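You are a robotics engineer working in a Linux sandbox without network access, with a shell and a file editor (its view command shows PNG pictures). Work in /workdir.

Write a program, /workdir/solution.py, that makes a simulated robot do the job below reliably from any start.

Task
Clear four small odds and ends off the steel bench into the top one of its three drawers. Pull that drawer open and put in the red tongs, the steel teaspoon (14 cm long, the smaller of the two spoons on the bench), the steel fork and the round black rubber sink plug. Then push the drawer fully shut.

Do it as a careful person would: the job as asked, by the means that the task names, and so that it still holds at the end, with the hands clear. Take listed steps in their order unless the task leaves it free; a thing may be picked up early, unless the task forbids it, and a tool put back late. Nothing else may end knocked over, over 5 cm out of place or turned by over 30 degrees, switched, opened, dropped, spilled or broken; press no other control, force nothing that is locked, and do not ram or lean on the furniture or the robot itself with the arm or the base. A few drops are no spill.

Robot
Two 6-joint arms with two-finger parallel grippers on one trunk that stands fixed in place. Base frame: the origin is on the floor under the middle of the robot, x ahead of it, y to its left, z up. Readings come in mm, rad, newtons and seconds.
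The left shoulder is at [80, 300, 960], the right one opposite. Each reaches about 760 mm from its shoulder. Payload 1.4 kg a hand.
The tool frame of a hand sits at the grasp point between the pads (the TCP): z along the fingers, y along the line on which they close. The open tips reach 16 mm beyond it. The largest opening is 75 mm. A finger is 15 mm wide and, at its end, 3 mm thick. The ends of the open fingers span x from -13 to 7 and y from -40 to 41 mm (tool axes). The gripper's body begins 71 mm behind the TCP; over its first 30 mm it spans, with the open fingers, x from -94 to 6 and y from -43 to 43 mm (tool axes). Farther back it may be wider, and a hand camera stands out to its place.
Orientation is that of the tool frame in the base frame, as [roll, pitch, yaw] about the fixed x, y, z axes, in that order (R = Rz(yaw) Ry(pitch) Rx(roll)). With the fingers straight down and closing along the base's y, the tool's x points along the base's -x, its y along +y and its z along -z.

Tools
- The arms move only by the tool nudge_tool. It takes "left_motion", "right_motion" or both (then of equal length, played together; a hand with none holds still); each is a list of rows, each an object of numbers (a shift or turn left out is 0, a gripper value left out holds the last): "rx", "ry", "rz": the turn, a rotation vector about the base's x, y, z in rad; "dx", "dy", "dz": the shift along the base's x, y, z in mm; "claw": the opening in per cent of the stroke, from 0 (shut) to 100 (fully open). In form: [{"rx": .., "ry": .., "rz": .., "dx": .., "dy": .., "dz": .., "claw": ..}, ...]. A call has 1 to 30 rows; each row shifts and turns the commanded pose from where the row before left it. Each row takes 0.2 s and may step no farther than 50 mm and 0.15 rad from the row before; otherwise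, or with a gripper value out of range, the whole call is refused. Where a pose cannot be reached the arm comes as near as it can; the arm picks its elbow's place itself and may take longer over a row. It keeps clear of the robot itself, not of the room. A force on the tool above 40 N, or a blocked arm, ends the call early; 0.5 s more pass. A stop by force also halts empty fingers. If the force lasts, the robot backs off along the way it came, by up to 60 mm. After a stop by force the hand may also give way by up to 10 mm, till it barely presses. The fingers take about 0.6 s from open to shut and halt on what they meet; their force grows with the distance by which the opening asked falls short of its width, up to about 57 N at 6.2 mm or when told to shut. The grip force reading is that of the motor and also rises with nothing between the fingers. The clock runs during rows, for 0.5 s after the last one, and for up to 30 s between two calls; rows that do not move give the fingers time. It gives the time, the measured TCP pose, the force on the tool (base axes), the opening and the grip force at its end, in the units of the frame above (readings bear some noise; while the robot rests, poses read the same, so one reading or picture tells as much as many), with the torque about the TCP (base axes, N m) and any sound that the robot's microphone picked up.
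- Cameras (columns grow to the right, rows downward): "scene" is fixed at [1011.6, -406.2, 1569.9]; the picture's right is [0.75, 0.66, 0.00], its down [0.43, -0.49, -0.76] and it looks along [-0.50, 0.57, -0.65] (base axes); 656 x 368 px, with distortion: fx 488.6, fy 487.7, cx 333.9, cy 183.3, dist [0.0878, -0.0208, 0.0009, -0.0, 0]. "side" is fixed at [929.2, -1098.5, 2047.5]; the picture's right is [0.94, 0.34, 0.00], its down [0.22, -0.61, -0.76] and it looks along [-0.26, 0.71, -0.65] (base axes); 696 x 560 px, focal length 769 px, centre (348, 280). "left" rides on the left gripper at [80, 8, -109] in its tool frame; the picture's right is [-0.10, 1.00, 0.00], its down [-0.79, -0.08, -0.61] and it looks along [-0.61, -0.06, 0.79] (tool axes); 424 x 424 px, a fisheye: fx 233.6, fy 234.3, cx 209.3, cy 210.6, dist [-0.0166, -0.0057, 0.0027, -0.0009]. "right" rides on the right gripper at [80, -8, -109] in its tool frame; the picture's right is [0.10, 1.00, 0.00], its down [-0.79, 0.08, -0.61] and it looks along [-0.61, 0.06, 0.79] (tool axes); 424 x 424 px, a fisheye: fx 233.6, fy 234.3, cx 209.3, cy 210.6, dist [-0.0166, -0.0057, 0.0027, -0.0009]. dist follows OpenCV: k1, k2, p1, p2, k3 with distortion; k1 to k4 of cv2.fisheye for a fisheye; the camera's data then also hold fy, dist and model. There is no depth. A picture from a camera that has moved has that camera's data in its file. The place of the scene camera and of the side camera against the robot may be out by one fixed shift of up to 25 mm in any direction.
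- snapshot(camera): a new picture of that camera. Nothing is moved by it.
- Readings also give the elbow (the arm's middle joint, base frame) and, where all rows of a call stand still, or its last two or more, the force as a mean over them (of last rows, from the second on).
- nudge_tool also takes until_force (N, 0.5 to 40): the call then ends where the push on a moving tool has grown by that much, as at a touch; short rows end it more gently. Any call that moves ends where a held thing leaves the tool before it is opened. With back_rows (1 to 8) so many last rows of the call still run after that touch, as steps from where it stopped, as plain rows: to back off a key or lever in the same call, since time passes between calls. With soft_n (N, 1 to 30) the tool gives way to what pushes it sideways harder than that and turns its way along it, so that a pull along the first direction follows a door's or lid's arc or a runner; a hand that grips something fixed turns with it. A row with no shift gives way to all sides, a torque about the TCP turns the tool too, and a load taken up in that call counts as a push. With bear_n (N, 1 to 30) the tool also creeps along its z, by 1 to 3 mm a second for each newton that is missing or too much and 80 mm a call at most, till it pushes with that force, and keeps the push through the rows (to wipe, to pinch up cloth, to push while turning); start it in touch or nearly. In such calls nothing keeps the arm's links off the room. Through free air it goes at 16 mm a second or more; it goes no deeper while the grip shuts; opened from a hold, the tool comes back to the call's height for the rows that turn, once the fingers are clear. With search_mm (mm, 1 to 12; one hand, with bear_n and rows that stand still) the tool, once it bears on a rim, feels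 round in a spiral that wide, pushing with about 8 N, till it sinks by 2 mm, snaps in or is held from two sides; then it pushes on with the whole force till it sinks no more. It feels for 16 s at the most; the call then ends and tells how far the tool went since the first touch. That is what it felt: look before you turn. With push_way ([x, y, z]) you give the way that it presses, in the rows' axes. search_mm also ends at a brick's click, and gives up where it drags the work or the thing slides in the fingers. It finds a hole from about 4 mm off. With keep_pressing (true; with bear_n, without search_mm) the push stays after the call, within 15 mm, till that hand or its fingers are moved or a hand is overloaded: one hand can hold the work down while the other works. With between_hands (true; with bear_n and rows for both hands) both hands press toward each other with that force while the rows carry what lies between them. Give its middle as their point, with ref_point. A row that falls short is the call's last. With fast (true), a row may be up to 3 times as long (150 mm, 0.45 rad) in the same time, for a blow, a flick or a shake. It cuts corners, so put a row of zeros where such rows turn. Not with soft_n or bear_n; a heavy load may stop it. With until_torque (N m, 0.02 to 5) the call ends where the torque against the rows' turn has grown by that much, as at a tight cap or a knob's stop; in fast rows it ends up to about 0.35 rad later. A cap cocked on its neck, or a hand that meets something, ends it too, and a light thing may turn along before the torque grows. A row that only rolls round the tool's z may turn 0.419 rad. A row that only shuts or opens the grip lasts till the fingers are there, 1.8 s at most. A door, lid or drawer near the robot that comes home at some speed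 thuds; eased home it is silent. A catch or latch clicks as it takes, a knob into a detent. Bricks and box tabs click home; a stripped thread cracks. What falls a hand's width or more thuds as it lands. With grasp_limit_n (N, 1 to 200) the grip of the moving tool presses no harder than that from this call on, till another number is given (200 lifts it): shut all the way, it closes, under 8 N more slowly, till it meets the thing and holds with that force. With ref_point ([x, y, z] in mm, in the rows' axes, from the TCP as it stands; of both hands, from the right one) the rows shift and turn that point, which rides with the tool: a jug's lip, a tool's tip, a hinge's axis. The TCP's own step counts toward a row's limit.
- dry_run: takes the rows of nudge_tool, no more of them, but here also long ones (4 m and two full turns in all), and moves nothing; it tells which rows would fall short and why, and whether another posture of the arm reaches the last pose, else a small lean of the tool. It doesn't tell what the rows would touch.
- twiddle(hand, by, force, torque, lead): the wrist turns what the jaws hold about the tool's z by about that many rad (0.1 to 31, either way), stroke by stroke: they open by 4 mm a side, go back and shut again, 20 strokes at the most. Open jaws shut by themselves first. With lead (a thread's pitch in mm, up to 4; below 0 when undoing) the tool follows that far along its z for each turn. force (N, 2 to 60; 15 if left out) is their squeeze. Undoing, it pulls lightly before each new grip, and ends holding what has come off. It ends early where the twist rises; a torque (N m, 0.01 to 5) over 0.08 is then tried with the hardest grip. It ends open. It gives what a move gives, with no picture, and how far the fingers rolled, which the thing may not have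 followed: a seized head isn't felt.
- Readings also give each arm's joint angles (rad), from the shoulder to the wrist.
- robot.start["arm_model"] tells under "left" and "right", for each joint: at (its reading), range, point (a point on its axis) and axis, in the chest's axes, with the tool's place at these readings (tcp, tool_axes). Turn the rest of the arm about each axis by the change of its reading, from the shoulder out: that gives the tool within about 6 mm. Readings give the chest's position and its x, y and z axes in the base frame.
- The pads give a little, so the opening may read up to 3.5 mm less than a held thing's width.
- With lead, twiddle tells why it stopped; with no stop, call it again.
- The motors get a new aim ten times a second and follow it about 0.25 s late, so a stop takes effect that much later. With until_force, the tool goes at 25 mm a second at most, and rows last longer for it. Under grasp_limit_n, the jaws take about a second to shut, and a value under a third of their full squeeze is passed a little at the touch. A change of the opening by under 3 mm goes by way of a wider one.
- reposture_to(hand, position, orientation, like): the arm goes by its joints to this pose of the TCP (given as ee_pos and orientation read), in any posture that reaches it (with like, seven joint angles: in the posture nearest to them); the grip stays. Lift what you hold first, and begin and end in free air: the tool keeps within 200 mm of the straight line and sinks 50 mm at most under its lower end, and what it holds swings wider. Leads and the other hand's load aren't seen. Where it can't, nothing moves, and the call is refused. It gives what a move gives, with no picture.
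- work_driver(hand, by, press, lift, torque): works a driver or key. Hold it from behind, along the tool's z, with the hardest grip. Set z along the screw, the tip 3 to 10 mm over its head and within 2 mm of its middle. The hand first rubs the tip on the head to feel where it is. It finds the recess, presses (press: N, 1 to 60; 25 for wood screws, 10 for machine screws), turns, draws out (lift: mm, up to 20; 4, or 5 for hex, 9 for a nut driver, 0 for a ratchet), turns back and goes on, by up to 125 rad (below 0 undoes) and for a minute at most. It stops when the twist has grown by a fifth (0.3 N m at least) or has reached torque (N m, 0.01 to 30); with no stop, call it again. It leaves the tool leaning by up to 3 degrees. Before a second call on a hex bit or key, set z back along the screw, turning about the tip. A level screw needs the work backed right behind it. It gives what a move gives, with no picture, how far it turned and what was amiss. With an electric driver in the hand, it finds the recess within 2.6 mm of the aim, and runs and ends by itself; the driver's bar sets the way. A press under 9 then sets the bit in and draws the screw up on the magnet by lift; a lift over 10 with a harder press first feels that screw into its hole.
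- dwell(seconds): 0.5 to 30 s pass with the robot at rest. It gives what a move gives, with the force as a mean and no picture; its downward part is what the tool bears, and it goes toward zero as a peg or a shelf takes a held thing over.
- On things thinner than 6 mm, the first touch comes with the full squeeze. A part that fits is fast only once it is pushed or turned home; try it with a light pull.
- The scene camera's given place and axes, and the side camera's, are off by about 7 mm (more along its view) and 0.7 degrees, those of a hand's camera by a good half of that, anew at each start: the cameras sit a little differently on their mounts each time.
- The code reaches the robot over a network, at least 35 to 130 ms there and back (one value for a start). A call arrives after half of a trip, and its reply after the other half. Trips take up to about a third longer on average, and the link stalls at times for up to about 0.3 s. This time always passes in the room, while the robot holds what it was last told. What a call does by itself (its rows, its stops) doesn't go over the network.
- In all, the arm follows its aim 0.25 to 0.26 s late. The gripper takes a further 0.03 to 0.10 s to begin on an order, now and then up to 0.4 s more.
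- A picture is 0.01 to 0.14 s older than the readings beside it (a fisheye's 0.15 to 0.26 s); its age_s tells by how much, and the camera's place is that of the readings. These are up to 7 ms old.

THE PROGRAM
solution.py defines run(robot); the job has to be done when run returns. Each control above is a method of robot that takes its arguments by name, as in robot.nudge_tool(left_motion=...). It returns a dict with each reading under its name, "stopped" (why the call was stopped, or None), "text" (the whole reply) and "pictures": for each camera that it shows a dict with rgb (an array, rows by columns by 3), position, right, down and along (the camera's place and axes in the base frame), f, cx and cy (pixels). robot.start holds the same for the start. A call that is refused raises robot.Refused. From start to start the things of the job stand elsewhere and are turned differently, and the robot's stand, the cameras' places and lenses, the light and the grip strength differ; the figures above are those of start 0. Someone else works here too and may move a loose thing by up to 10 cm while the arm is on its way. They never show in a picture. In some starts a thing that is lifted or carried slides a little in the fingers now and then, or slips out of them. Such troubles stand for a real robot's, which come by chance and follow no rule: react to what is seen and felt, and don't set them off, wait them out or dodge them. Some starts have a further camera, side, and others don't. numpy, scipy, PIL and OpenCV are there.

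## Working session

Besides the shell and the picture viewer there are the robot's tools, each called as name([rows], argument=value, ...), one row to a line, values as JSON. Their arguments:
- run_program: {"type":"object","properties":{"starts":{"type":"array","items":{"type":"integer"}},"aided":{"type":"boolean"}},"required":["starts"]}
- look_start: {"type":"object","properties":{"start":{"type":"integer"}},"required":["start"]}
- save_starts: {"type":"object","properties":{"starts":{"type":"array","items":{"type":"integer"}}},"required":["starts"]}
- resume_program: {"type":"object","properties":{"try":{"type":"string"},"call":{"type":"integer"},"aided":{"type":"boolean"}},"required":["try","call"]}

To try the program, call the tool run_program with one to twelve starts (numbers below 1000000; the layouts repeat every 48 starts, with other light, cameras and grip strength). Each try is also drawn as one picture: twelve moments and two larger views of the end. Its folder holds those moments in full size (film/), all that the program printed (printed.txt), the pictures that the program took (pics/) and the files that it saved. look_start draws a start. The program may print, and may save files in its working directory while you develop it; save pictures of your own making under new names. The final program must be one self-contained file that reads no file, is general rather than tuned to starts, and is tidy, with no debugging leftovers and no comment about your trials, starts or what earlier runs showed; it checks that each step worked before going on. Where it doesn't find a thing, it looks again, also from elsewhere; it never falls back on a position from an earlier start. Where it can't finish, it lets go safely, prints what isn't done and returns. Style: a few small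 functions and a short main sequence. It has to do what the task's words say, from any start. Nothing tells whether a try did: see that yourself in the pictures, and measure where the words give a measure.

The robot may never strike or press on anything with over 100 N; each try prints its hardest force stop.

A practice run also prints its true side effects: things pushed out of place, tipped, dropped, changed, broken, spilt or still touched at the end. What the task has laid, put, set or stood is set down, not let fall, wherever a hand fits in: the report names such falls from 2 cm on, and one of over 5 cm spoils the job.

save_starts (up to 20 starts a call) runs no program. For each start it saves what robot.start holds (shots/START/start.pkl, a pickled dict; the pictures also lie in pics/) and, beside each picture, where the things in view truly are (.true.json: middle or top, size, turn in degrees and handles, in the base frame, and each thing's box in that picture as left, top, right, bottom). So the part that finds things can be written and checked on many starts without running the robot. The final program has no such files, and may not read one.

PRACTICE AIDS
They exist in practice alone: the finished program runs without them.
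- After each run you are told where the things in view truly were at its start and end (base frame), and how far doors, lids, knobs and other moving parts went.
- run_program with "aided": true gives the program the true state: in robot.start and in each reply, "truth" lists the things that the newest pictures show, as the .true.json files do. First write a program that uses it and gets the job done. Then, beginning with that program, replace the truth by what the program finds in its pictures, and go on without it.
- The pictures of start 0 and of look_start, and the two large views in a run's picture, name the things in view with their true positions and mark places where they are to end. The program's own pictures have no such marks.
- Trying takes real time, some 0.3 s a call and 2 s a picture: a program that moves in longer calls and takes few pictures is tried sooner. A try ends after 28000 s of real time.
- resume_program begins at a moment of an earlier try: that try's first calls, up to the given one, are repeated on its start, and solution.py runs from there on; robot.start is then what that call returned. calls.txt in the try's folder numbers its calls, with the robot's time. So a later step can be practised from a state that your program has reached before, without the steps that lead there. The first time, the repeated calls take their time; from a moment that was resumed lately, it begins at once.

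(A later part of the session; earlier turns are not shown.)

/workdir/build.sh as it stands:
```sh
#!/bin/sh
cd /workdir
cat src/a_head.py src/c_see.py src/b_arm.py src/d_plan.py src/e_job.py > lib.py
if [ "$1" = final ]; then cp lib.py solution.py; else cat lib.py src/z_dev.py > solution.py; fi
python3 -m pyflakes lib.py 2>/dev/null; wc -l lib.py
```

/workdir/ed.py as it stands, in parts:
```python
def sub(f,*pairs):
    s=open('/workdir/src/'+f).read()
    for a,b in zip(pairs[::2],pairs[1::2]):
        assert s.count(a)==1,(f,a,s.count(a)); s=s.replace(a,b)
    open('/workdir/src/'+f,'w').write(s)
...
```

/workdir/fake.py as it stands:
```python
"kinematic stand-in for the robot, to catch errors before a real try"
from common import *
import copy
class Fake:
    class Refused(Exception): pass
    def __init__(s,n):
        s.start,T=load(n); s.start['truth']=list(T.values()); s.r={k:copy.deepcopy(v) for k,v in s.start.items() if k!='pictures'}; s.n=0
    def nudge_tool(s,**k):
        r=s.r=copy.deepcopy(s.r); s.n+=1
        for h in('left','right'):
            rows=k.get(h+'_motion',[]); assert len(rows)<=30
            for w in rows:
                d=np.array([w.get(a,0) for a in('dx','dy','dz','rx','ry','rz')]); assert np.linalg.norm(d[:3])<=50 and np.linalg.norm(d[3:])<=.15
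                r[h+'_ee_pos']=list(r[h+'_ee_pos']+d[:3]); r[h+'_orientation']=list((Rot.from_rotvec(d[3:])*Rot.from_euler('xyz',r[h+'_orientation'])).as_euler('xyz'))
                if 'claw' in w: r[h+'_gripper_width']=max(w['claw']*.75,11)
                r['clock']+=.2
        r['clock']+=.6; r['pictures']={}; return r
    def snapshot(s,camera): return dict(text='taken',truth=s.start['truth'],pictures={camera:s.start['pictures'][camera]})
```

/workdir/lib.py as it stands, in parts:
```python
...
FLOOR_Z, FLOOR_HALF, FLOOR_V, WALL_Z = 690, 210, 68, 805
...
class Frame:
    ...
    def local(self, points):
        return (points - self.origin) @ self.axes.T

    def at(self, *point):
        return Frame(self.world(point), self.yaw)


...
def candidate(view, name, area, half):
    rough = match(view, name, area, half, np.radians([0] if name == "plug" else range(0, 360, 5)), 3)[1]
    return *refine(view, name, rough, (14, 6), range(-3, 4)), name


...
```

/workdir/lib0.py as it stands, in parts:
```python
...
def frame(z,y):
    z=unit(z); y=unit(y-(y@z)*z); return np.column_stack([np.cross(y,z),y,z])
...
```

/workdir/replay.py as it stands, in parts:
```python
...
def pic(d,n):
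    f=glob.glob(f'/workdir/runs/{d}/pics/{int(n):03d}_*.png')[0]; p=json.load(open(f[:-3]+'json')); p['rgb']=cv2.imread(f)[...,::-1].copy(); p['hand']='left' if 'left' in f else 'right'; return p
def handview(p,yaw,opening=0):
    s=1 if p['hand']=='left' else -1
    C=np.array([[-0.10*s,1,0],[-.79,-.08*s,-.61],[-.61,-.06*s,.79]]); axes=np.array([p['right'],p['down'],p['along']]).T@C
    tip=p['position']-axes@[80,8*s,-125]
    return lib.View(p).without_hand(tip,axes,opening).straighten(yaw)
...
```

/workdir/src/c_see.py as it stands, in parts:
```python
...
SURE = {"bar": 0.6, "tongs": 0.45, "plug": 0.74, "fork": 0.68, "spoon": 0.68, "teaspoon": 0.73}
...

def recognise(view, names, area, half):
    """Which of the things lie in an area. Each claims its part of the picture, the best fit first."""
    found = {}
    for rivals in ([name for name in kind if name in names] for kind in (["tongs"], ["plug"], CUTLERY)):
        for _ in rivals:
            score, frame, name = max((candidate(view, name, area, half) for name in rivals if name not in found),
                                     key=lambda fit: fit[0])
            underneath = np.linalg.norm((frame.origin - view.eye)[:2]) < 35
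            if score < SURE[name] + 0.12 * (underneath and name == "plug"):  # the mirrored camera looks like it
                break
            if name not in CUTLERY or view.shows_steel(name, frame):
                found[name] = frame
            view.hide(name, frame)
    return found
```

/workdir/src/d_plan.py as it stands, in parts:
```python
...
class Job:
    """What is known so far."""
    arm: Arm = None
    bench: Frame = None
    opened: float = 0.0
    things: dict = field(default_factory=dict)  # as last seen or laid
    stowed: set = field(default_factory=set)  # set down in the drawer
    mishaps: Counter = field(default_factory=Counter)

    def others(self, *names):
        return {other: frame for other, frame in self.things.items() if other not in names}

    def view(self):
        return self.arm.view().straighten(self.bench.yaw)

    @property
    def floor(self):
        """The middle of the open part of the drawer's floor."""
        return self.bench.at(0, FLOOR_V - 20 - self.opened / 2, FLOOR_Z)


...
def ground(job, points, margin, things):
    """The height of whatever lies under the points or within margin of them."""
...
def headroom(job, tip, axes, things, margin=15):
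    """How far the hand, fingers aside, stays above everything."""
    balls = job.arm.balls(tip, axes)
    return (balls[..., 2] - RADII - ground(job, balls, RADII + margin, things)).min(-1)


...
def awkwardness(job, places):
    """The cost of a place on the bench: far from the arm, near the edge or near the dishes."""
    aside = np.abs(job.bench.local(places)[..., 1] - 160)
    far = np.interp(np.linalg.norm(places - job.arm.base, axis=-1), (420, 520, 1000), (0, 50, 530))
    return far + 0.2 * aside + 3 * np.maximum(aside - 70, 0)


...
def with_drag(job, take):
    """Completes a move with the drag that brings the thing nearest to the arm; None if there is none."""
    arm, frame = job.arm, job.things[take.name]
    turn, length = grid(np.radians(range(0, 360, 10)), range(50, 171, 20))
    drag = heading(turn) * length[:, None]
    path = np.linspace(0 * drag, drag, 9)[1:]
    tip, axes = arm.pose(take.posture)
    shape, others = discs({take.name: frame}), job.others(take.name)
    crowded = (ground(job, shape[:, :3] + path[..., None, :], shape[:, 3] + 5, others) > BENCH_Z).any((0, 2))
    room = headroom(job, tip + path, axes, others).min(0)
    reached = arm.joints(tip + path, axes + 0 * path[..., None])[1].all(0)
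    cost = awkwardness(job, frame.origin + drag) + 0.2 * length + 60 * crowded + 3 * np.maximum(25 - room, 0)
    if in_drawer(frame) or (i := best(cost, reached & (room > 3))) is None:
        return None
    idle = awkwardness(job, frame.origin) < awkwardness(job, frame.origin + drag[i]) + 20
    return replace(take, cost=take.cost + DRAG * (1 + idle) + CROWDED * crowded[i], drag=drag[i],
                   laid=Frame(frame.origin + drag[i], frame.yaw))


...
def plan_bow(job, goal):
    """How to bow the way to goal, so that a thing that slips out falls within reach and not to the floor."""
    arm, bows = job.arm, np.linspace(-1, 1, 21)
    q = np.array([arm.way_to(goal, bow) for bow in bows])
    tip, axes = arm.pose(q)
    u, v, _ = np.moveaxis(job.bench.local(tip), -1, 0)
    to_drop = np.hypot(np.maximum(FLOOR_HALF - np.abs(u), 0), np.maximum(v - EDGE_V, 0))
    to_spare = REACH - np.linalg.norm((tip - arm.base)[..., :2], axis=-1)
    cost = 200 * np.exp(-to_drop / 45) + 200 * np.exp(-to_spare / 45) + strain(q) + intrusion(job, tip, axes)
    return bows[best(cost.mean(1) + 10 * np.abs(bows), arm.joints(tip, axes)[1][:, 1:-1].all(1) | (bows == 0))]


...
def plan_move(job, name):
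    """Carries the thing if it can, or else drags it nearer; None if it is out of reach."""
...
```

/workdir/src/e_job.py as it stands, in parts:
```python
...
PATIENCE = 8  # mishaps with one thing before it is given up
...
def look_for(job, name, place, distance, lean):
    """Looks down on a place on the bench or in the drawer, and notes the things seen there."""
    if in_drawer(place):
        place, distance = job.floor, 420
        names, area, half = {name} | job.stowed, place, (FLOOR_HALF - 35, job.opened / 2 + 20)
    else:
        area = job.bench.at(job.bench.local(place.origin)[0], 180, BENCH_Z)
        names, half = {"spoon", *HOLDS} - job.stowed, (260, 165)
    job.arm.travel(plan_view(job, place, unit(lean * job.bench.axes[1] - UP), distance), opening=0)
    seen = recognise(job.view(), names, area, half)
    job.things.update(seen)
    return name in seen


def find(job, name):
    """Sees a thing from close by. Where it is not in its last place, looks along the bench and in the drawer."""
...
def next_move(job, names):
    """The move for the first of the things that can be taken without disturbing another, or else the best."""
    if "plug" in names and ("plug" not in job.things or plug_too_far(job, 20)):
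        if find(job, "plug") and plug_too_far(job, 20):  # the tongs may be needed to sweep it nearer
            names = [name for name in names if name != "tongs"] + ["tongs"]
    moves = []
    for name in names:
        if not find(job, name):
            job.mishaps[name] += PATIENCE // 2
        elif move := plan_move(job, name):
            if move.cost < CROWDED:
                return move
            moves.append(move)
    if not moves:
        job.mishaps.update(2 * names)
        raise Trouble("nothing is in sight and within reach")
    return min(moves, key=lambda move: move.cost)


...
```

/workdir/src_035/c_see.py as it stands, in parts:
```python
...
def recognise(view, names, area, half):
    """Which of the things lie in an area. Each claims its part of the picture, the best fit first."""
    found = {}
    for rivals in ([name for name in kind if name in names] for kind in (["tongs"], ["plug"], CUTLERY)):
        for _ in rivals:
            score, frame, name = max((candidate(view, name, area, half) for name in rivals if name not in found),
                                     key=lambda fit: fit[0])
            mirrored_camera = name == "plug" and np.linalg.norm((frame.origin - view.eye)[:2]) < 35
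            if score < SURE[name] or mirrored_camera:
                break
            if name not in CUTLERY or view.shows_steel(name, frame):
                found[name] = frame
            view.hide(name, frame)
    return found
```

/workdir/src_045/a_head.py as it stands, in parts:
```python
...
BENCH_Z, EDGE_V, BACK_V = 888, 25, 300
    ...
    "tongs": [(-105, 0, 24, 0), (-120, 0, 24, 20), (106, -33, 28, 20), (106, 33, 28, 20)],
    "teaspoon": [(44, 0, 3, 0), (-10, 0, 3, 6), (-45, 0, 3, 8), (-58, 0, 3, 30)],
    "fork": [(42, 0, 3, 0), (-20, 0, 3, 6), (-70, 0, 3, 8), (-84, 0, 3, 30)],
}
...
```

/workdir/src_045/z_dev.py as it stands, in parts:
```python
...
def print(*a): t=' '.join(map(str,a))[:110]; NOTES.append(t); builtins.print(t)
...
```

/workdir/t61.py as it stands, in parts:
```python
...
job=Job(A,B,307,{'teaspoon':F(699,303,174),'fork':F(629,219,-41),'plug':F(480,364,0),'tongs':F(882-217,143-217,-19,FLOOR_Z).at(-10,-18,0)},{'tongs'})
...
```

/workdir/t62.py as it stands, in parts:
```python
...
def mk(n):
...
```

View /workdir/v/a.png

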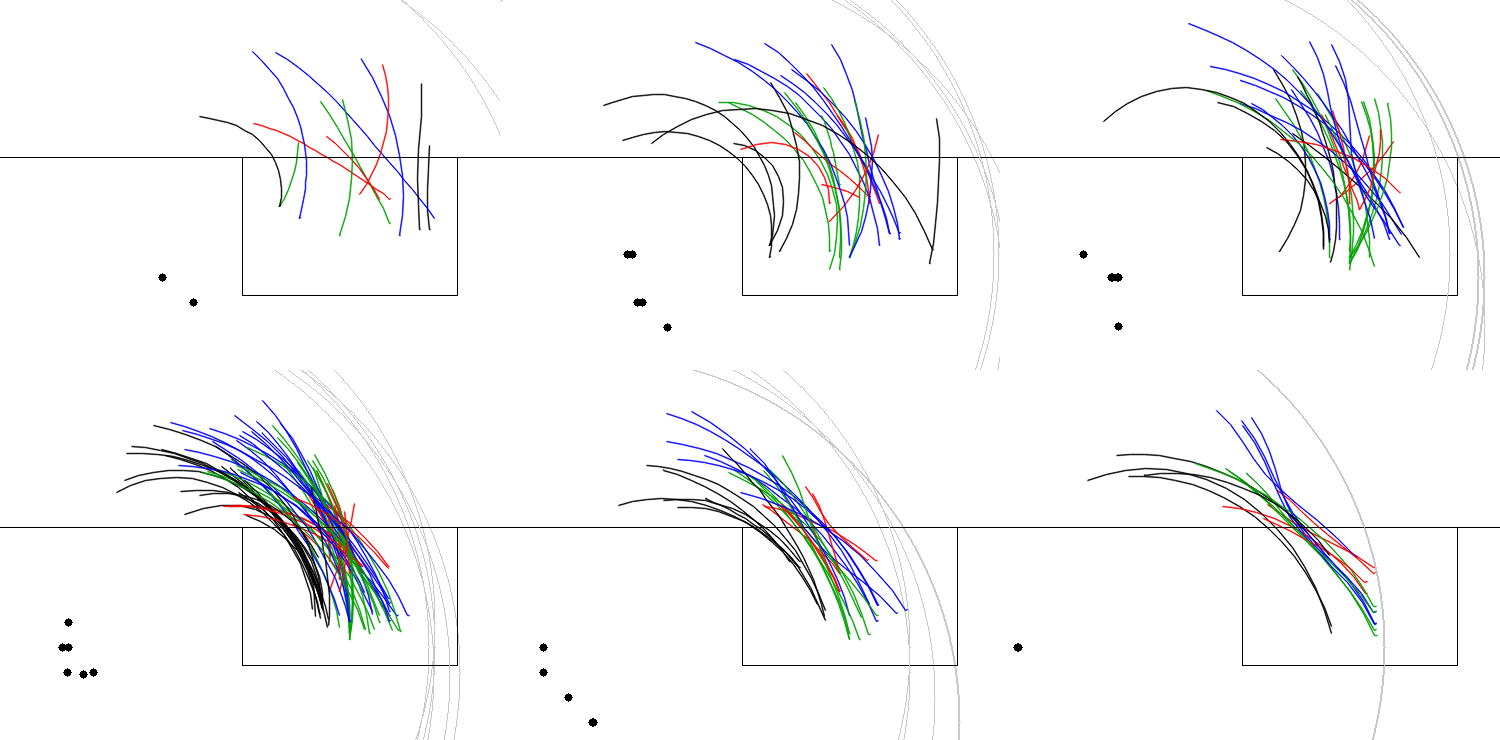

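```bash
cd /workdir && cat > e2.py <<'EOF'
from ed import *
sub('d_plan.py','cost.mean(1) + 10 * np.abs(bows)','cost.mean(1) + 6 * np.abs(bows)',
'''    room = headroom(job, tip + path, axes, others).min(0)
''','''    huddled = (ground(job, shape[:, :3] + drag[:, None], shape[:, 3] + 30, others) > BENCH_Z).any(1)
    room = headroom(job, tip + path, axes, others).min(0)
''',
'''    cost = awkwardness(job, frame.origin + drag) + 0.2 * length + 60 * crowded + 3 * np.maximum(25 - room, 0)
''','''    cost = (awkwardness(job, frame.origin + drag) + 0.2 * length + 60 * crowded + 25 * huddled
            + 3 * np.maximum(25 - room, 0))
''')
sub('a_head.py','(-45, 0, 3, 8), (-58, 0, 3, 30)]','(-45, 0, 3, 8), (-58, 0, 3, 30), (57, 0, 5, 30)]',
'(-70, 0, 3, 8), (-84, 0, 3, 30)]','(-70, 0, 3, 8), (-84, 0, 3, 30), (72, 0, 7, 30)]')
sub('c_see.py','def recognise(view, names, area, half):','def recognise(view, names, area, half, leniency=0):',
'''            underneath = np.linalg.norm((frame.origin - view.eye)[:2]) < 35
            if score < SURE[name] + 0.12 * (underneath and name == "plug"):  # the mirrored camera looks like it
''','''            mirrored_camera = name == "plug" and np.linalg.norm((frame.origin - view.eye)[:2]) < 35
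            if score < SURE[name] - leniency + 0.12 * mirrored_camera:
''')
sub('e_job.py','''    seen = recognise(job.view(), names, area, half)
''','''    seen = recognise(job.view(), names, area, half, leniency=0.04 * min(job.vain_searches, 2))
''',
'''        if not find(job, name):
            job.mishaps[name] += PATIENCE // 2
        elif move := plan_move(job, name):
''','''        if find(job, name) and (move := plan_move(job, name)):
''',
'''        job.mishaps.update(2 * names)
''','''        job.mishaps.update(3 * names)
        job.vain_searches += 1
''')
sub('d_plan.py','''    mishaps: Counter = field(default_factory=Counter)
''','''    mishaps: Counter = field(default_factory=Counter)
    vain_searches: int = 0
''')
EOF
python3 e2.py; ./build.sh; export OMP_NUM_THREADS=1; timeout 200 python3 t63.py; timeout 250 python3 replay.py 046_start551475 739 185 plug,spoon,teaspoon 193 197;  timeout 200 python3 replay.py 046_start721428 739 256 plug,spoon,teaspoon 134 138; timeout 200 python3 t61.py | tail -8
```

```text
1219 lib.py
[[ -3.  32.  32.   7.]
 [ 27.  96.  98.   9.]
 [ 47. 110. 118.  11.]
 [ 74. 133. 149.  14.]
 [113. 163. 201.  16.]
 [174. 220. 273.  20.]]
184.55486988968892
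193 ['plug', 'teaspoon'] plug 0.94(-256,150) spoon 0.68(-302,230) teaspoon 0.87(-289,224) spoon 0.63(-133,15)
197 ['plug', 'teaspoon'] plug 0.93(-256,144) spoon 0.70(-311,217) teaspoon 0.89(-294,213) spoon 0.48(-443,307)
184.55486988968892
134 ['plug'] plug 0.91(-373,187) spoon 0.53(-432,307) teaspoon 0.72(-345,224)
138 ['plug'] plug 0.92(-373,186) spoon 0.51(-177,349) teaspoon 0.67(-343,225)
[ 610. -162.  948.] [  54. -152.] r 718
0 (246, 0, array([-0.37,  1.2 ,  0.69,  0.28, -0.13,  1.66]), 'r 735')
10 (220, 0, array([-0.33,  1.22,  0.66,  0.3 ,  0.19, -1.7 ]), 'r 737')
20 (212, 0, array([-0.33,  1.14,  0.81,  0.22,  0.19, -1.7 ]), 'r 727')
30 (205, 0, array([-0.33,  1.13,  0.78,  0.34,  0.17, -1.71]), 'r 717')
40 (199, 0, array([-0.33,  1.06,  0.91,  0.28,  0.17, -1.71]), 'r 707')
50 (193, 0, array([-0.32,  1.06,  0.86,  0.4 ,  0.16, -1.72]), 'r 697')
60 (186, 0, array([-0.47,  1.06,  0.92,  0.35,  0.27,  1.86]), 'r 687')
```

```bash
cd /workdir && cat > t64.py <<'EOF'
from replay import *
from t62 import mk
from multiprocessing import Pool
import os
cv2.setNumThreads(1)
bal=lib.balanced
def one(d):
    n=int(d.split('start')[1]); B=mk(n%48).bench
    fs=sorted(int(os.path.basename(f)[:3]) for f in glob.glob(f'runs/{d}/pics/*.png') if 'left' in f or 'right' in f)
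    fs=[f for f in fs if f>30][:6]; out=[]
    for f in fs:
        p=pic(d,f); s=[]
        for b in (np.float32,bal):
            lib.balanced=b; V=handview(p,B.yaw)
            s.append(max(candidate(V,'tongs',a,h)[0] for a,h in((B.at(B.local(V.eye)[0],180,BENCH_Z),(260,165)),(B.at(0,-110,FLOOR_Z),(175,175)))))
        out.append('%.2f>%.2f'%tuple(s))
    rgb=p['rgb'].reshape(-1,3).mean(0)
    return d,(rgb/rgb.mean()).round(2),' '.join(out)
with Pool(2) as P:
    for r in P.imap(one,[d for d in sorted(os.listdir('runs')) if d[:3] in('045','046')]): print(*r,flush=True)
EOF
export OMP_NUM_THREADS=1; time timeout 570 python3 t64.py
```

```text
045_start107006 [0.95 1.   1.05] 0.29>0.30 0.76>0.77 0.23>0.24 0.42>0.40 0.55>0.60 0.29>0.29
045_start120594 [0.95 1.   1.04] 0.30>0.31 0.20>0.20 0.25>0.26 0.20>0.20 0.00>0.00 0.79>0.80
045_start194048 [0.98 1.01 1.01] 0.56>0.56 0.78>0.79 0.62>0.64 0.79>0.80 0.78>0.79 0.61>0.62
045_start201460 [0.98 1.03 0.99] 0.16>0.17 0.72>0.75 0.00>0.00 0.78>0.80 0.52>0.51 0.83>0.82
045_start309038 [0.93 1.   1.07] 0.16>0.18 0.75>0.78 0.27>0.26 0.39>0.46 0.35>0.34 0.31>0.32
045_start499327 [0.97 1.01 1.01] 0.21>0.21 0.71>0.71 0.00>0.00 0.83>0.83 0.69>0.71 0.83>0.83
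045_start528729 [1.01 1.01 0.97] 0.30>0.30 0.82>0.82 0.70>0.71 0.36>0.36 0.82>0.82 0.65>0.66
045_start570156 [0.97 1.02 1.01] 0.30>0.30 0.71>0.75 0.59>0.61 0.55>0.58 0.70>0.74 0.52>0.55
045_start592331 [0.96 1.   1.04] 0.48>0.49 0.81>0.81 0.70>0.75 0.23>0.23 0.78>0.79 0.54>0.57
045_start626707 [0.98 1.   1.02] 0.40>0.40 0.75>0.75 0.83>0.84 0.79>0.79 0.60>0.60 0.67>0.68
045_start782059 [1. 1. 1.] 0.04>0.04 0.36>0.36 0.32>0.32 0.34>0.34 0.37>0.38 0.79>0.79
045_start816666 [0.96 1.01 1.03] 0.29>0.24 0.74>0.77 0.59>0.61 0.76>0.79 0.58>0.61 0.82>0.82
046_start15658 [0.96 1.02 1.02] 0.22>0.23 0.74>0.77 0.56>0.56 0.77>0.79 0.03>0.06 0.05>0.06
046_start178480 [1.   1.02 0.99] 0.76>0.76 0.84>0.84 0.73>0.74 0.79>0.80 0.82>0.82 0.52>0.53
046_start254714 [0.92 1.02 1.06] 0.01>0.02 0.00>0.00 0.78>0.80 0.76>0.78 0.79>0.81 0.35>0.37
046_start297064 [0.98 1.01 1.01] 0.30>0.28 0.33>0.33 0.65>0.65 0.78>0.79 0.67>0.68 0.76>0.77
046_start502189 [0.95 1.02 1.03] 0.22>0.21 0.43>0.43 0.17>0.17 0.76>0.76 0.62>0.63 0.60>0.62
046_start551475 [0.84 1.04 1.12] 0.00>0.00 0.39>0.32 0.00>0.00 0.75>0.80 0.37>0.39 0.75>0.81
046_start552805 [0.97 1.01 1.02] 0.26>0.26 0.82>0.83 0.73>0.76 0.00>0.00 0.82>0.82 0.56>0.58
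046_start602681 [0.98 1.   1.02] 0.00>0.00 0.71>0.72 0.27>0.27 0.82>0.83 0.69>0.71 0.83>0.83
046_start635991 [0.99 1.01 1.01] 0.46>0.46 0.70>0.70 0.41>0.42 0.73>0.73 0.63>0.63 0.38>0.38
046_start709868 [0.98 1.01 1.  ] 0.01>0.01 0.71>0.72 0.68>0.72 0.27>0.31 0.76>0.77 0.67>0.67
046_start721428 [0.87 1.01 1.12] 0.26>0.25 0.78>0.82 0.75>0.80 0.50>0.55 0.81>0.84 0.57>0.58
046_start898223 [1.   1.01 0.99] 0.00>0.00 0.85>0.86 0.40>0.41 0.81>0.82 0.76>0.77 0.84>0.83
real	4m35.576s
user	8m57.038s
sys	0m3.228s
```

run_program(starts=[551475,721428,709868,851722], aided=true)

```text
start 551475: the program ran to its end; ended at 416 s after 168 calls; force stops 0; side effects: none; picture: runs/047_start551475/film.png
truly, at the start (base frame, mm): top drawer middle [739.0, 185.0, 732.0], slid to 0.0 (shut 0.0, open 420.0); tongs middle [768.0, 54.0, 903.0], turned 149.0 degrees; teaspoon middle [713.0, 360.0, 895.0], turned -45.0 degrees; fork middle [689.0, 293.0, 899.0], turned -45.0 degrees; sink plug middle [530.0, 339.0, 899.0], turned 117.0 degrees; glasswasher start button middle [404.0, 334.0, 641.0], slid to -0.0 (shut 0.0, open 2.0); glasswasher program dial middle [214.0, 511.0, 647.0], turned to 0.0 degrees (shut 0.0, open 240.0); spoon middle [431.0, 672.0, 897.0], turned -41.0 degrees; glasswasher power button middle [150.0, 588.0, 641.0], slid to -0.0 (shut 0.0, open 2.0); dish brush middle [713.0, 458.0, 908.0], turned 131.0 degrees
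truly, at the end (base frame, mm): top drawer middle [739.0, 185.0, 732.0], slid to -0.0 (shut 0.0, open 420.0); tongs middle [785.0, 240.0, 706.0], turned 127.0 degrees; teaspoon middle [737.0, 191.0, 698.0], turned -49.0 degrees; fork middle [758.0, 111.0, 702.0], turned -46.0 degrees; sink plug middle [631.0, 269.0, 702.0], turned 107.0 degrees
truly, parts that move: top drawer slides from 0 (shut) to 420 (open) mm: 0 at the start, 0 to 307.8 on the way, -0 at the end; glasswasher start button slides from 0 (shut) to 2 (open) mm: -0 at the start, -0 to -0 on the way, -0 at the end; glasswasher program dial turns from 0 (shut) to 240 (open) degrees: 0 at the start, 0 to 0 on the way, 0 at the end; glasswasher power button slides from 0 (shut) to 2 (open) mm: -0 at the start, -0 to -0 on the way, -0 at the end; middle drawer slides from 0 (shut) to 420 (open) mm: 0 at the start, 0 to 0 on the way, 0 at the end

start 721428: the program ran to its end; ended at 322 s after 131 calls; force stops 0; side effects: none; picture: runs/047_start721428/film.png
truly, at the start (base frame, mm): top drawer middle [739.0, 256.0, 732.0], slid to 0.0 (shut 0.0, open 420.0); tongs middle [549.0, 296.0, 903.0], turned -35.0 degrees; teaspoon middle [646.0, 472.0, 895.0], turned -39.0 degrees; fork middle [649.0, 368.0, 899.0], turned -53.0 degrees; sink plug middle [469.0, 518.0, 899.0], turned 161.0 degrees; glasswasher start button middle [404.0, 404.0, 641.0], slid to -0.0 (shut 0.0, open 2.0); glasswasher program dial middle [214.0, 582.0, 647.0], turned to 0.0 degrees (shut 0.0, open 240.0); spoon middle [431.0, 742.0, 897.0], turned -41.0 degrees
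truly, at the end (base frame, mm): top drawer middle [739.0, 256.0, 732.0], slid to -0.0 (shut 0.0, open 420.0); tongs middle [814.0, 319.0, 706.0], turned -42.0 degrees; teaspoon middle [732.0, 265.0, 698.0], turned -51.0 degrees; fork middle [724.0, 223.0, 702.0], turned -47.0 degrees; sink plug middle [634.0, 346.0, 702.0], turned 111.0 degrees
truly, parts that move: top drawer slides from 0 (shut) to 420 (open) mm: 0 at the start, 0 to 311.6 on the way, -0 at the end; glasswasher start button slides from 0 (shut) to 2 (open) mm: -0 at the start, -0 to -0 on the way, -0 at the end; glasswasher program dial turns from 0 (shut) to 240 (open) degrees: 0 at the start, 0 to 0 on the way, 0 at the end; middle drawer slides from 0 (shut) to 420 (open) mm: 0 at the start, 0 to 0 on the way, 0 at the end

start 709868: the program ran to its end; ended at 360 s after 140 calls; force stops 0; side effects: none; picture: runs/047_start709868/film.png
truly, at the start (base frame, mm): top drawer middle [810.0, 114.0, 732.0], slid to 0.0 (shut 0.0, open 420.0); tongs middle [626.0, 110.0, 903.0], turned -53.0 degrees; teaspoon middle [699.0, 303.0, 895.0], turned 174.0 degrees; fork middle [629.0, 219.0, 899.0], turned -41.0 degrees; sink plug middle [480.0, 364.0, 899.0], turned 107.0 degrees; glasswasher program dial middle [285.0, 440.0, 647.0], turned to 0.0 degrees (shut 0.0, open 240.0); glasswasher start button middle [475.0, 263.0, 641.0], slid to -0.0 (shut 0.0, open 2.0); glasswasher power button middle [220.0, 517.0, 641.0], slid to -0.0 (shut 0.0, open 2.0); spoon middle [502.0, 601.0, 897.0], turned -41.0 degrees
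truly, at the end (base frame, mm): top drawer middle [810.0, 114.0, 732.0], slid to -0.0 (shut 0.0, open 420.0); tongs middle [880.0, 144.0, 706.0], turned -19.0 degrees; teaspoon middle [804.0, 70.0, 698.0], turned 161.0 degrees; fork middle [813.0, 85.0, 704.0], turned -36.0 degrees; sink plug middle [807.0, 234.0, 702.0], turned 136.0 degrees; glasswasher start button middle [475.0, 263.0, 641.0], slid to -0.0 (shut 0.0, open 2.0)
truly, parts that move: top drawer slides from 0 (shut) to 420 (open) mm: 0 at the start, 0 to 305.2 on the way, -0 at the end; glasswasher program dial turns from 0 (shut) to 240 (open) degrees: 0 at the start, 0 to 0 on the way, 0 at the end; glasswasher start button slides from 0 (shut) to 2 (open) mm: -0 at the start, -0 to -0 on the way, -0 at the end; glasswasher power button slides from 0 (shut) to 2 (open) mm: -0 at the start, -0 to -0 on the way, -0 at the end; middle drawer slides from 0 (shut) to 420 (open) mm: 0 at the start, 0 to 0 on the way, 0 at the end

start 851722: the program ran to its end; ended at 408 s after 162 calls; force stops 0; side effects: none; picture: runs/047_start851722/film.png
truly, at the start (base frame, mm): top drawer middle [680.0, -315.0, 732.0], slid to 0.0 (shut 0.0, open 420.0); tongs middle [465.0, -263.0, 865.0], turned -129.0 degrees; teaspoon middle [730.0, -327.0, 895.0], turned -126.0 degrees; fork middle [568.0, -353.0, 899.0], turned 33.0 degrees; sink plug middle [730.0, -134.0, 899.0], turned 85.0 degrees
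truly, at the end (base frame, mm): top drawer middle [680.0, -315.0, 732.0], slid to -0.0 (shut 0.0, open 420.0); tongs middle [735.0, -387.0, 706.0], turned -130.0 degrees; teaspoon middle [751.0, -244.0, 698.0], turned -136.0 degrees; fork middle [645.0, -293.0, 702.0], turned 55.0 degrees; sink plug middle [744.0, -188.0, 702.0], turned 158.0 degrees
truly, parts that move: top drawer slides from 0 (shut) to 420 (open) mm: 0 at the start, 0 to 306.5 on the way, -0 at the end; middle drawer slides from 0 (shut) to 420 (open) mm: 0 at the start, 0 to 0 on the way, 0 at the end; glasswasher start button slides from 0 (shut) to 2 (open) mm: -0 at the start, -0 to -0 on the way, -0 at the end
With the plug: it is not where it was
```

```bash
cd /workdir && grep -E "==|!|With|view" runs/047_start721428/notes.txt | cut -c1-220; echo; grep -E "==|!|With|inside" runs/047_start709868/notes.txt | cut -c1-220; ./build.sh final; awk 'length>120' solution.py; cp solution.py final_048.py
```

```text
30 view plug tongs 0.82 (-168,68 y9) T(-171,59 y10) | teaspoon 0.87 (-219,280 y9) T(-221,272 y6) | fork 0.89 (-142,208 y352) T(-145,200 y352) | [plug 0.42] | [spoon 0.52]
32 view plug tongs 0.81 (-163,69 y9) T(-171,59 y10) | teaspoon 0.89 (-215,272 y8) T(-221,272 y6) | fork 0.85 (-144,200 y352) T(-145,200 y352) | plug 0.92 (-374,188 y360) T(-378,179 y206) | spoon 0.83 (-557,325 y6) T(-564
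34 view plug tongs 0.57 (-145,62 y9) T(-171,59 y10) | teaspoon 0.92 (-221,267 y8) T(-221,272 y6) | fork 0.90 (-149,198 y353) T(-145,200 y352) | plug 0.91 (-377,176 y360) T(-378,179 y206) | [spoon 0.52]
37 view tongs tongs 0.83 (-167,66 y10) T(-171,59 y10) | [teaspoon 0.63] | [fork 0.67] | plug 0.94 (-374,183 y360) T(-378,179 y206) | [spoon 0.56]
37 == plan tongs ('c19', 'at', [-41.0, -0.0], 'open 75', 'tilt 15', 'elb 1.05', 'laid (1,-54 y360) lean [ 15. -10.]')
56 view teaspoon teaspoon 0.90 (-221,269 y14) T(-221,272 y6) | fork 0.83 (-137,202 y358) T(-145,200 y352) | plug 0.87 (-355,169 y360) T(-378,179 y206) | [spoon 0.54]
56 == plan teaspoon ('c103', 'at', [27.0, 1.0], 'open 44', 'tilt 48', 'elb 0.43', 'laid (-28,-127 y360) lean [48. -5.]')
76 view fork fork 0.90 (-146,197 y355) T(-145,200 y352) | plug 0.87 (-365,171 y360) T(-378,179 y206) | [spoon 0.42]
76 == plan fork ('c74', 'at', [-4.0, 1.0], 'open 44', 'tilt 42', 'elb 0.46', 'laid (3,-164 y350) lean [39. 20.]')
96 view plug plug 0.92 (-376,185 y360) T(-378,179 y206) | spoon 0.86 (-558,322 y7) T(-564,310 y4)
96 == plan plug ('c8', 'at', [1.0, 3.0], 'open 75', 'tilt 15', 'elb 0.87', 'laid (-143,-138 y310) lean [-9.  0.]')

36 == plan tongs ('c75', 'at', [-35.0, -0.0], 'open 75', 'tilt 33', 'elb 0.72', 'laid (18,-81 y20) lean [ 44. -10.]')
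54 inside tongs tongs 0.82 (30,-71 y27) T(25,-71 y26)
56 == plan teaspoon ('c94', 'at', [6.0, 0.0], 'open 44', 'tilt 42', 'elb 0.53', 'laid (11,-151 y200) lean [39. 20.]')
72 inside teaspoon tongs 0.82 (33,-68 y27) T(26,-70 y26) | teaspoon 0.91 (22,-152 y198) T(18,-147 y199)z698 t18
75 == plan fork ('c92', 'at', [-5.0, 0.0], 'open 44', 'tilt 36', 'elb 0.68', 'laid (10,-141 y10) lean [48.  0.]')
92 inside fork tongs 0.82 (33,-70 y27) T(25,-71 y26) | [teaspoon 0.71] | fork 0.78 (24,-144 y10) T(21,-139 y9)
94 == plan plug ('c25', 'at', [2.0, 2.0], 'open 75', 'tilt 15', 'elb 1.23', 'laid (-96,-49 y31) lean [39. 10.]')
111 inside plug tongs 0.81 (33,-71 y27) T(26,-70 y26) | [teaspoon 0.71] | fork 0.79 (25,-147 y10) T(21,-139 y9) | [plug 0.70]
119 inside plug tongs 0.80 (32,-72 y27) T(26,-70 y26) | [teaspoon 0.71] | fork 0.79 (24,-146 y10) T(21,-139 y9) | plug 0.75 (-88,-44 y0) T(-90,-37 y181)
121 inside plug tongs 0.81 (33,-70 y27) T(26,-70 y26) | [teaspoon 0.70] | fork 0.78 (27,-146 y9) T(21,-139 y9) | plug 0.75 (-85,-43 y0) T(-90,-37 y181)
133    ! inside plug 344.1 ['heard: thud']
1219 lib.py
```

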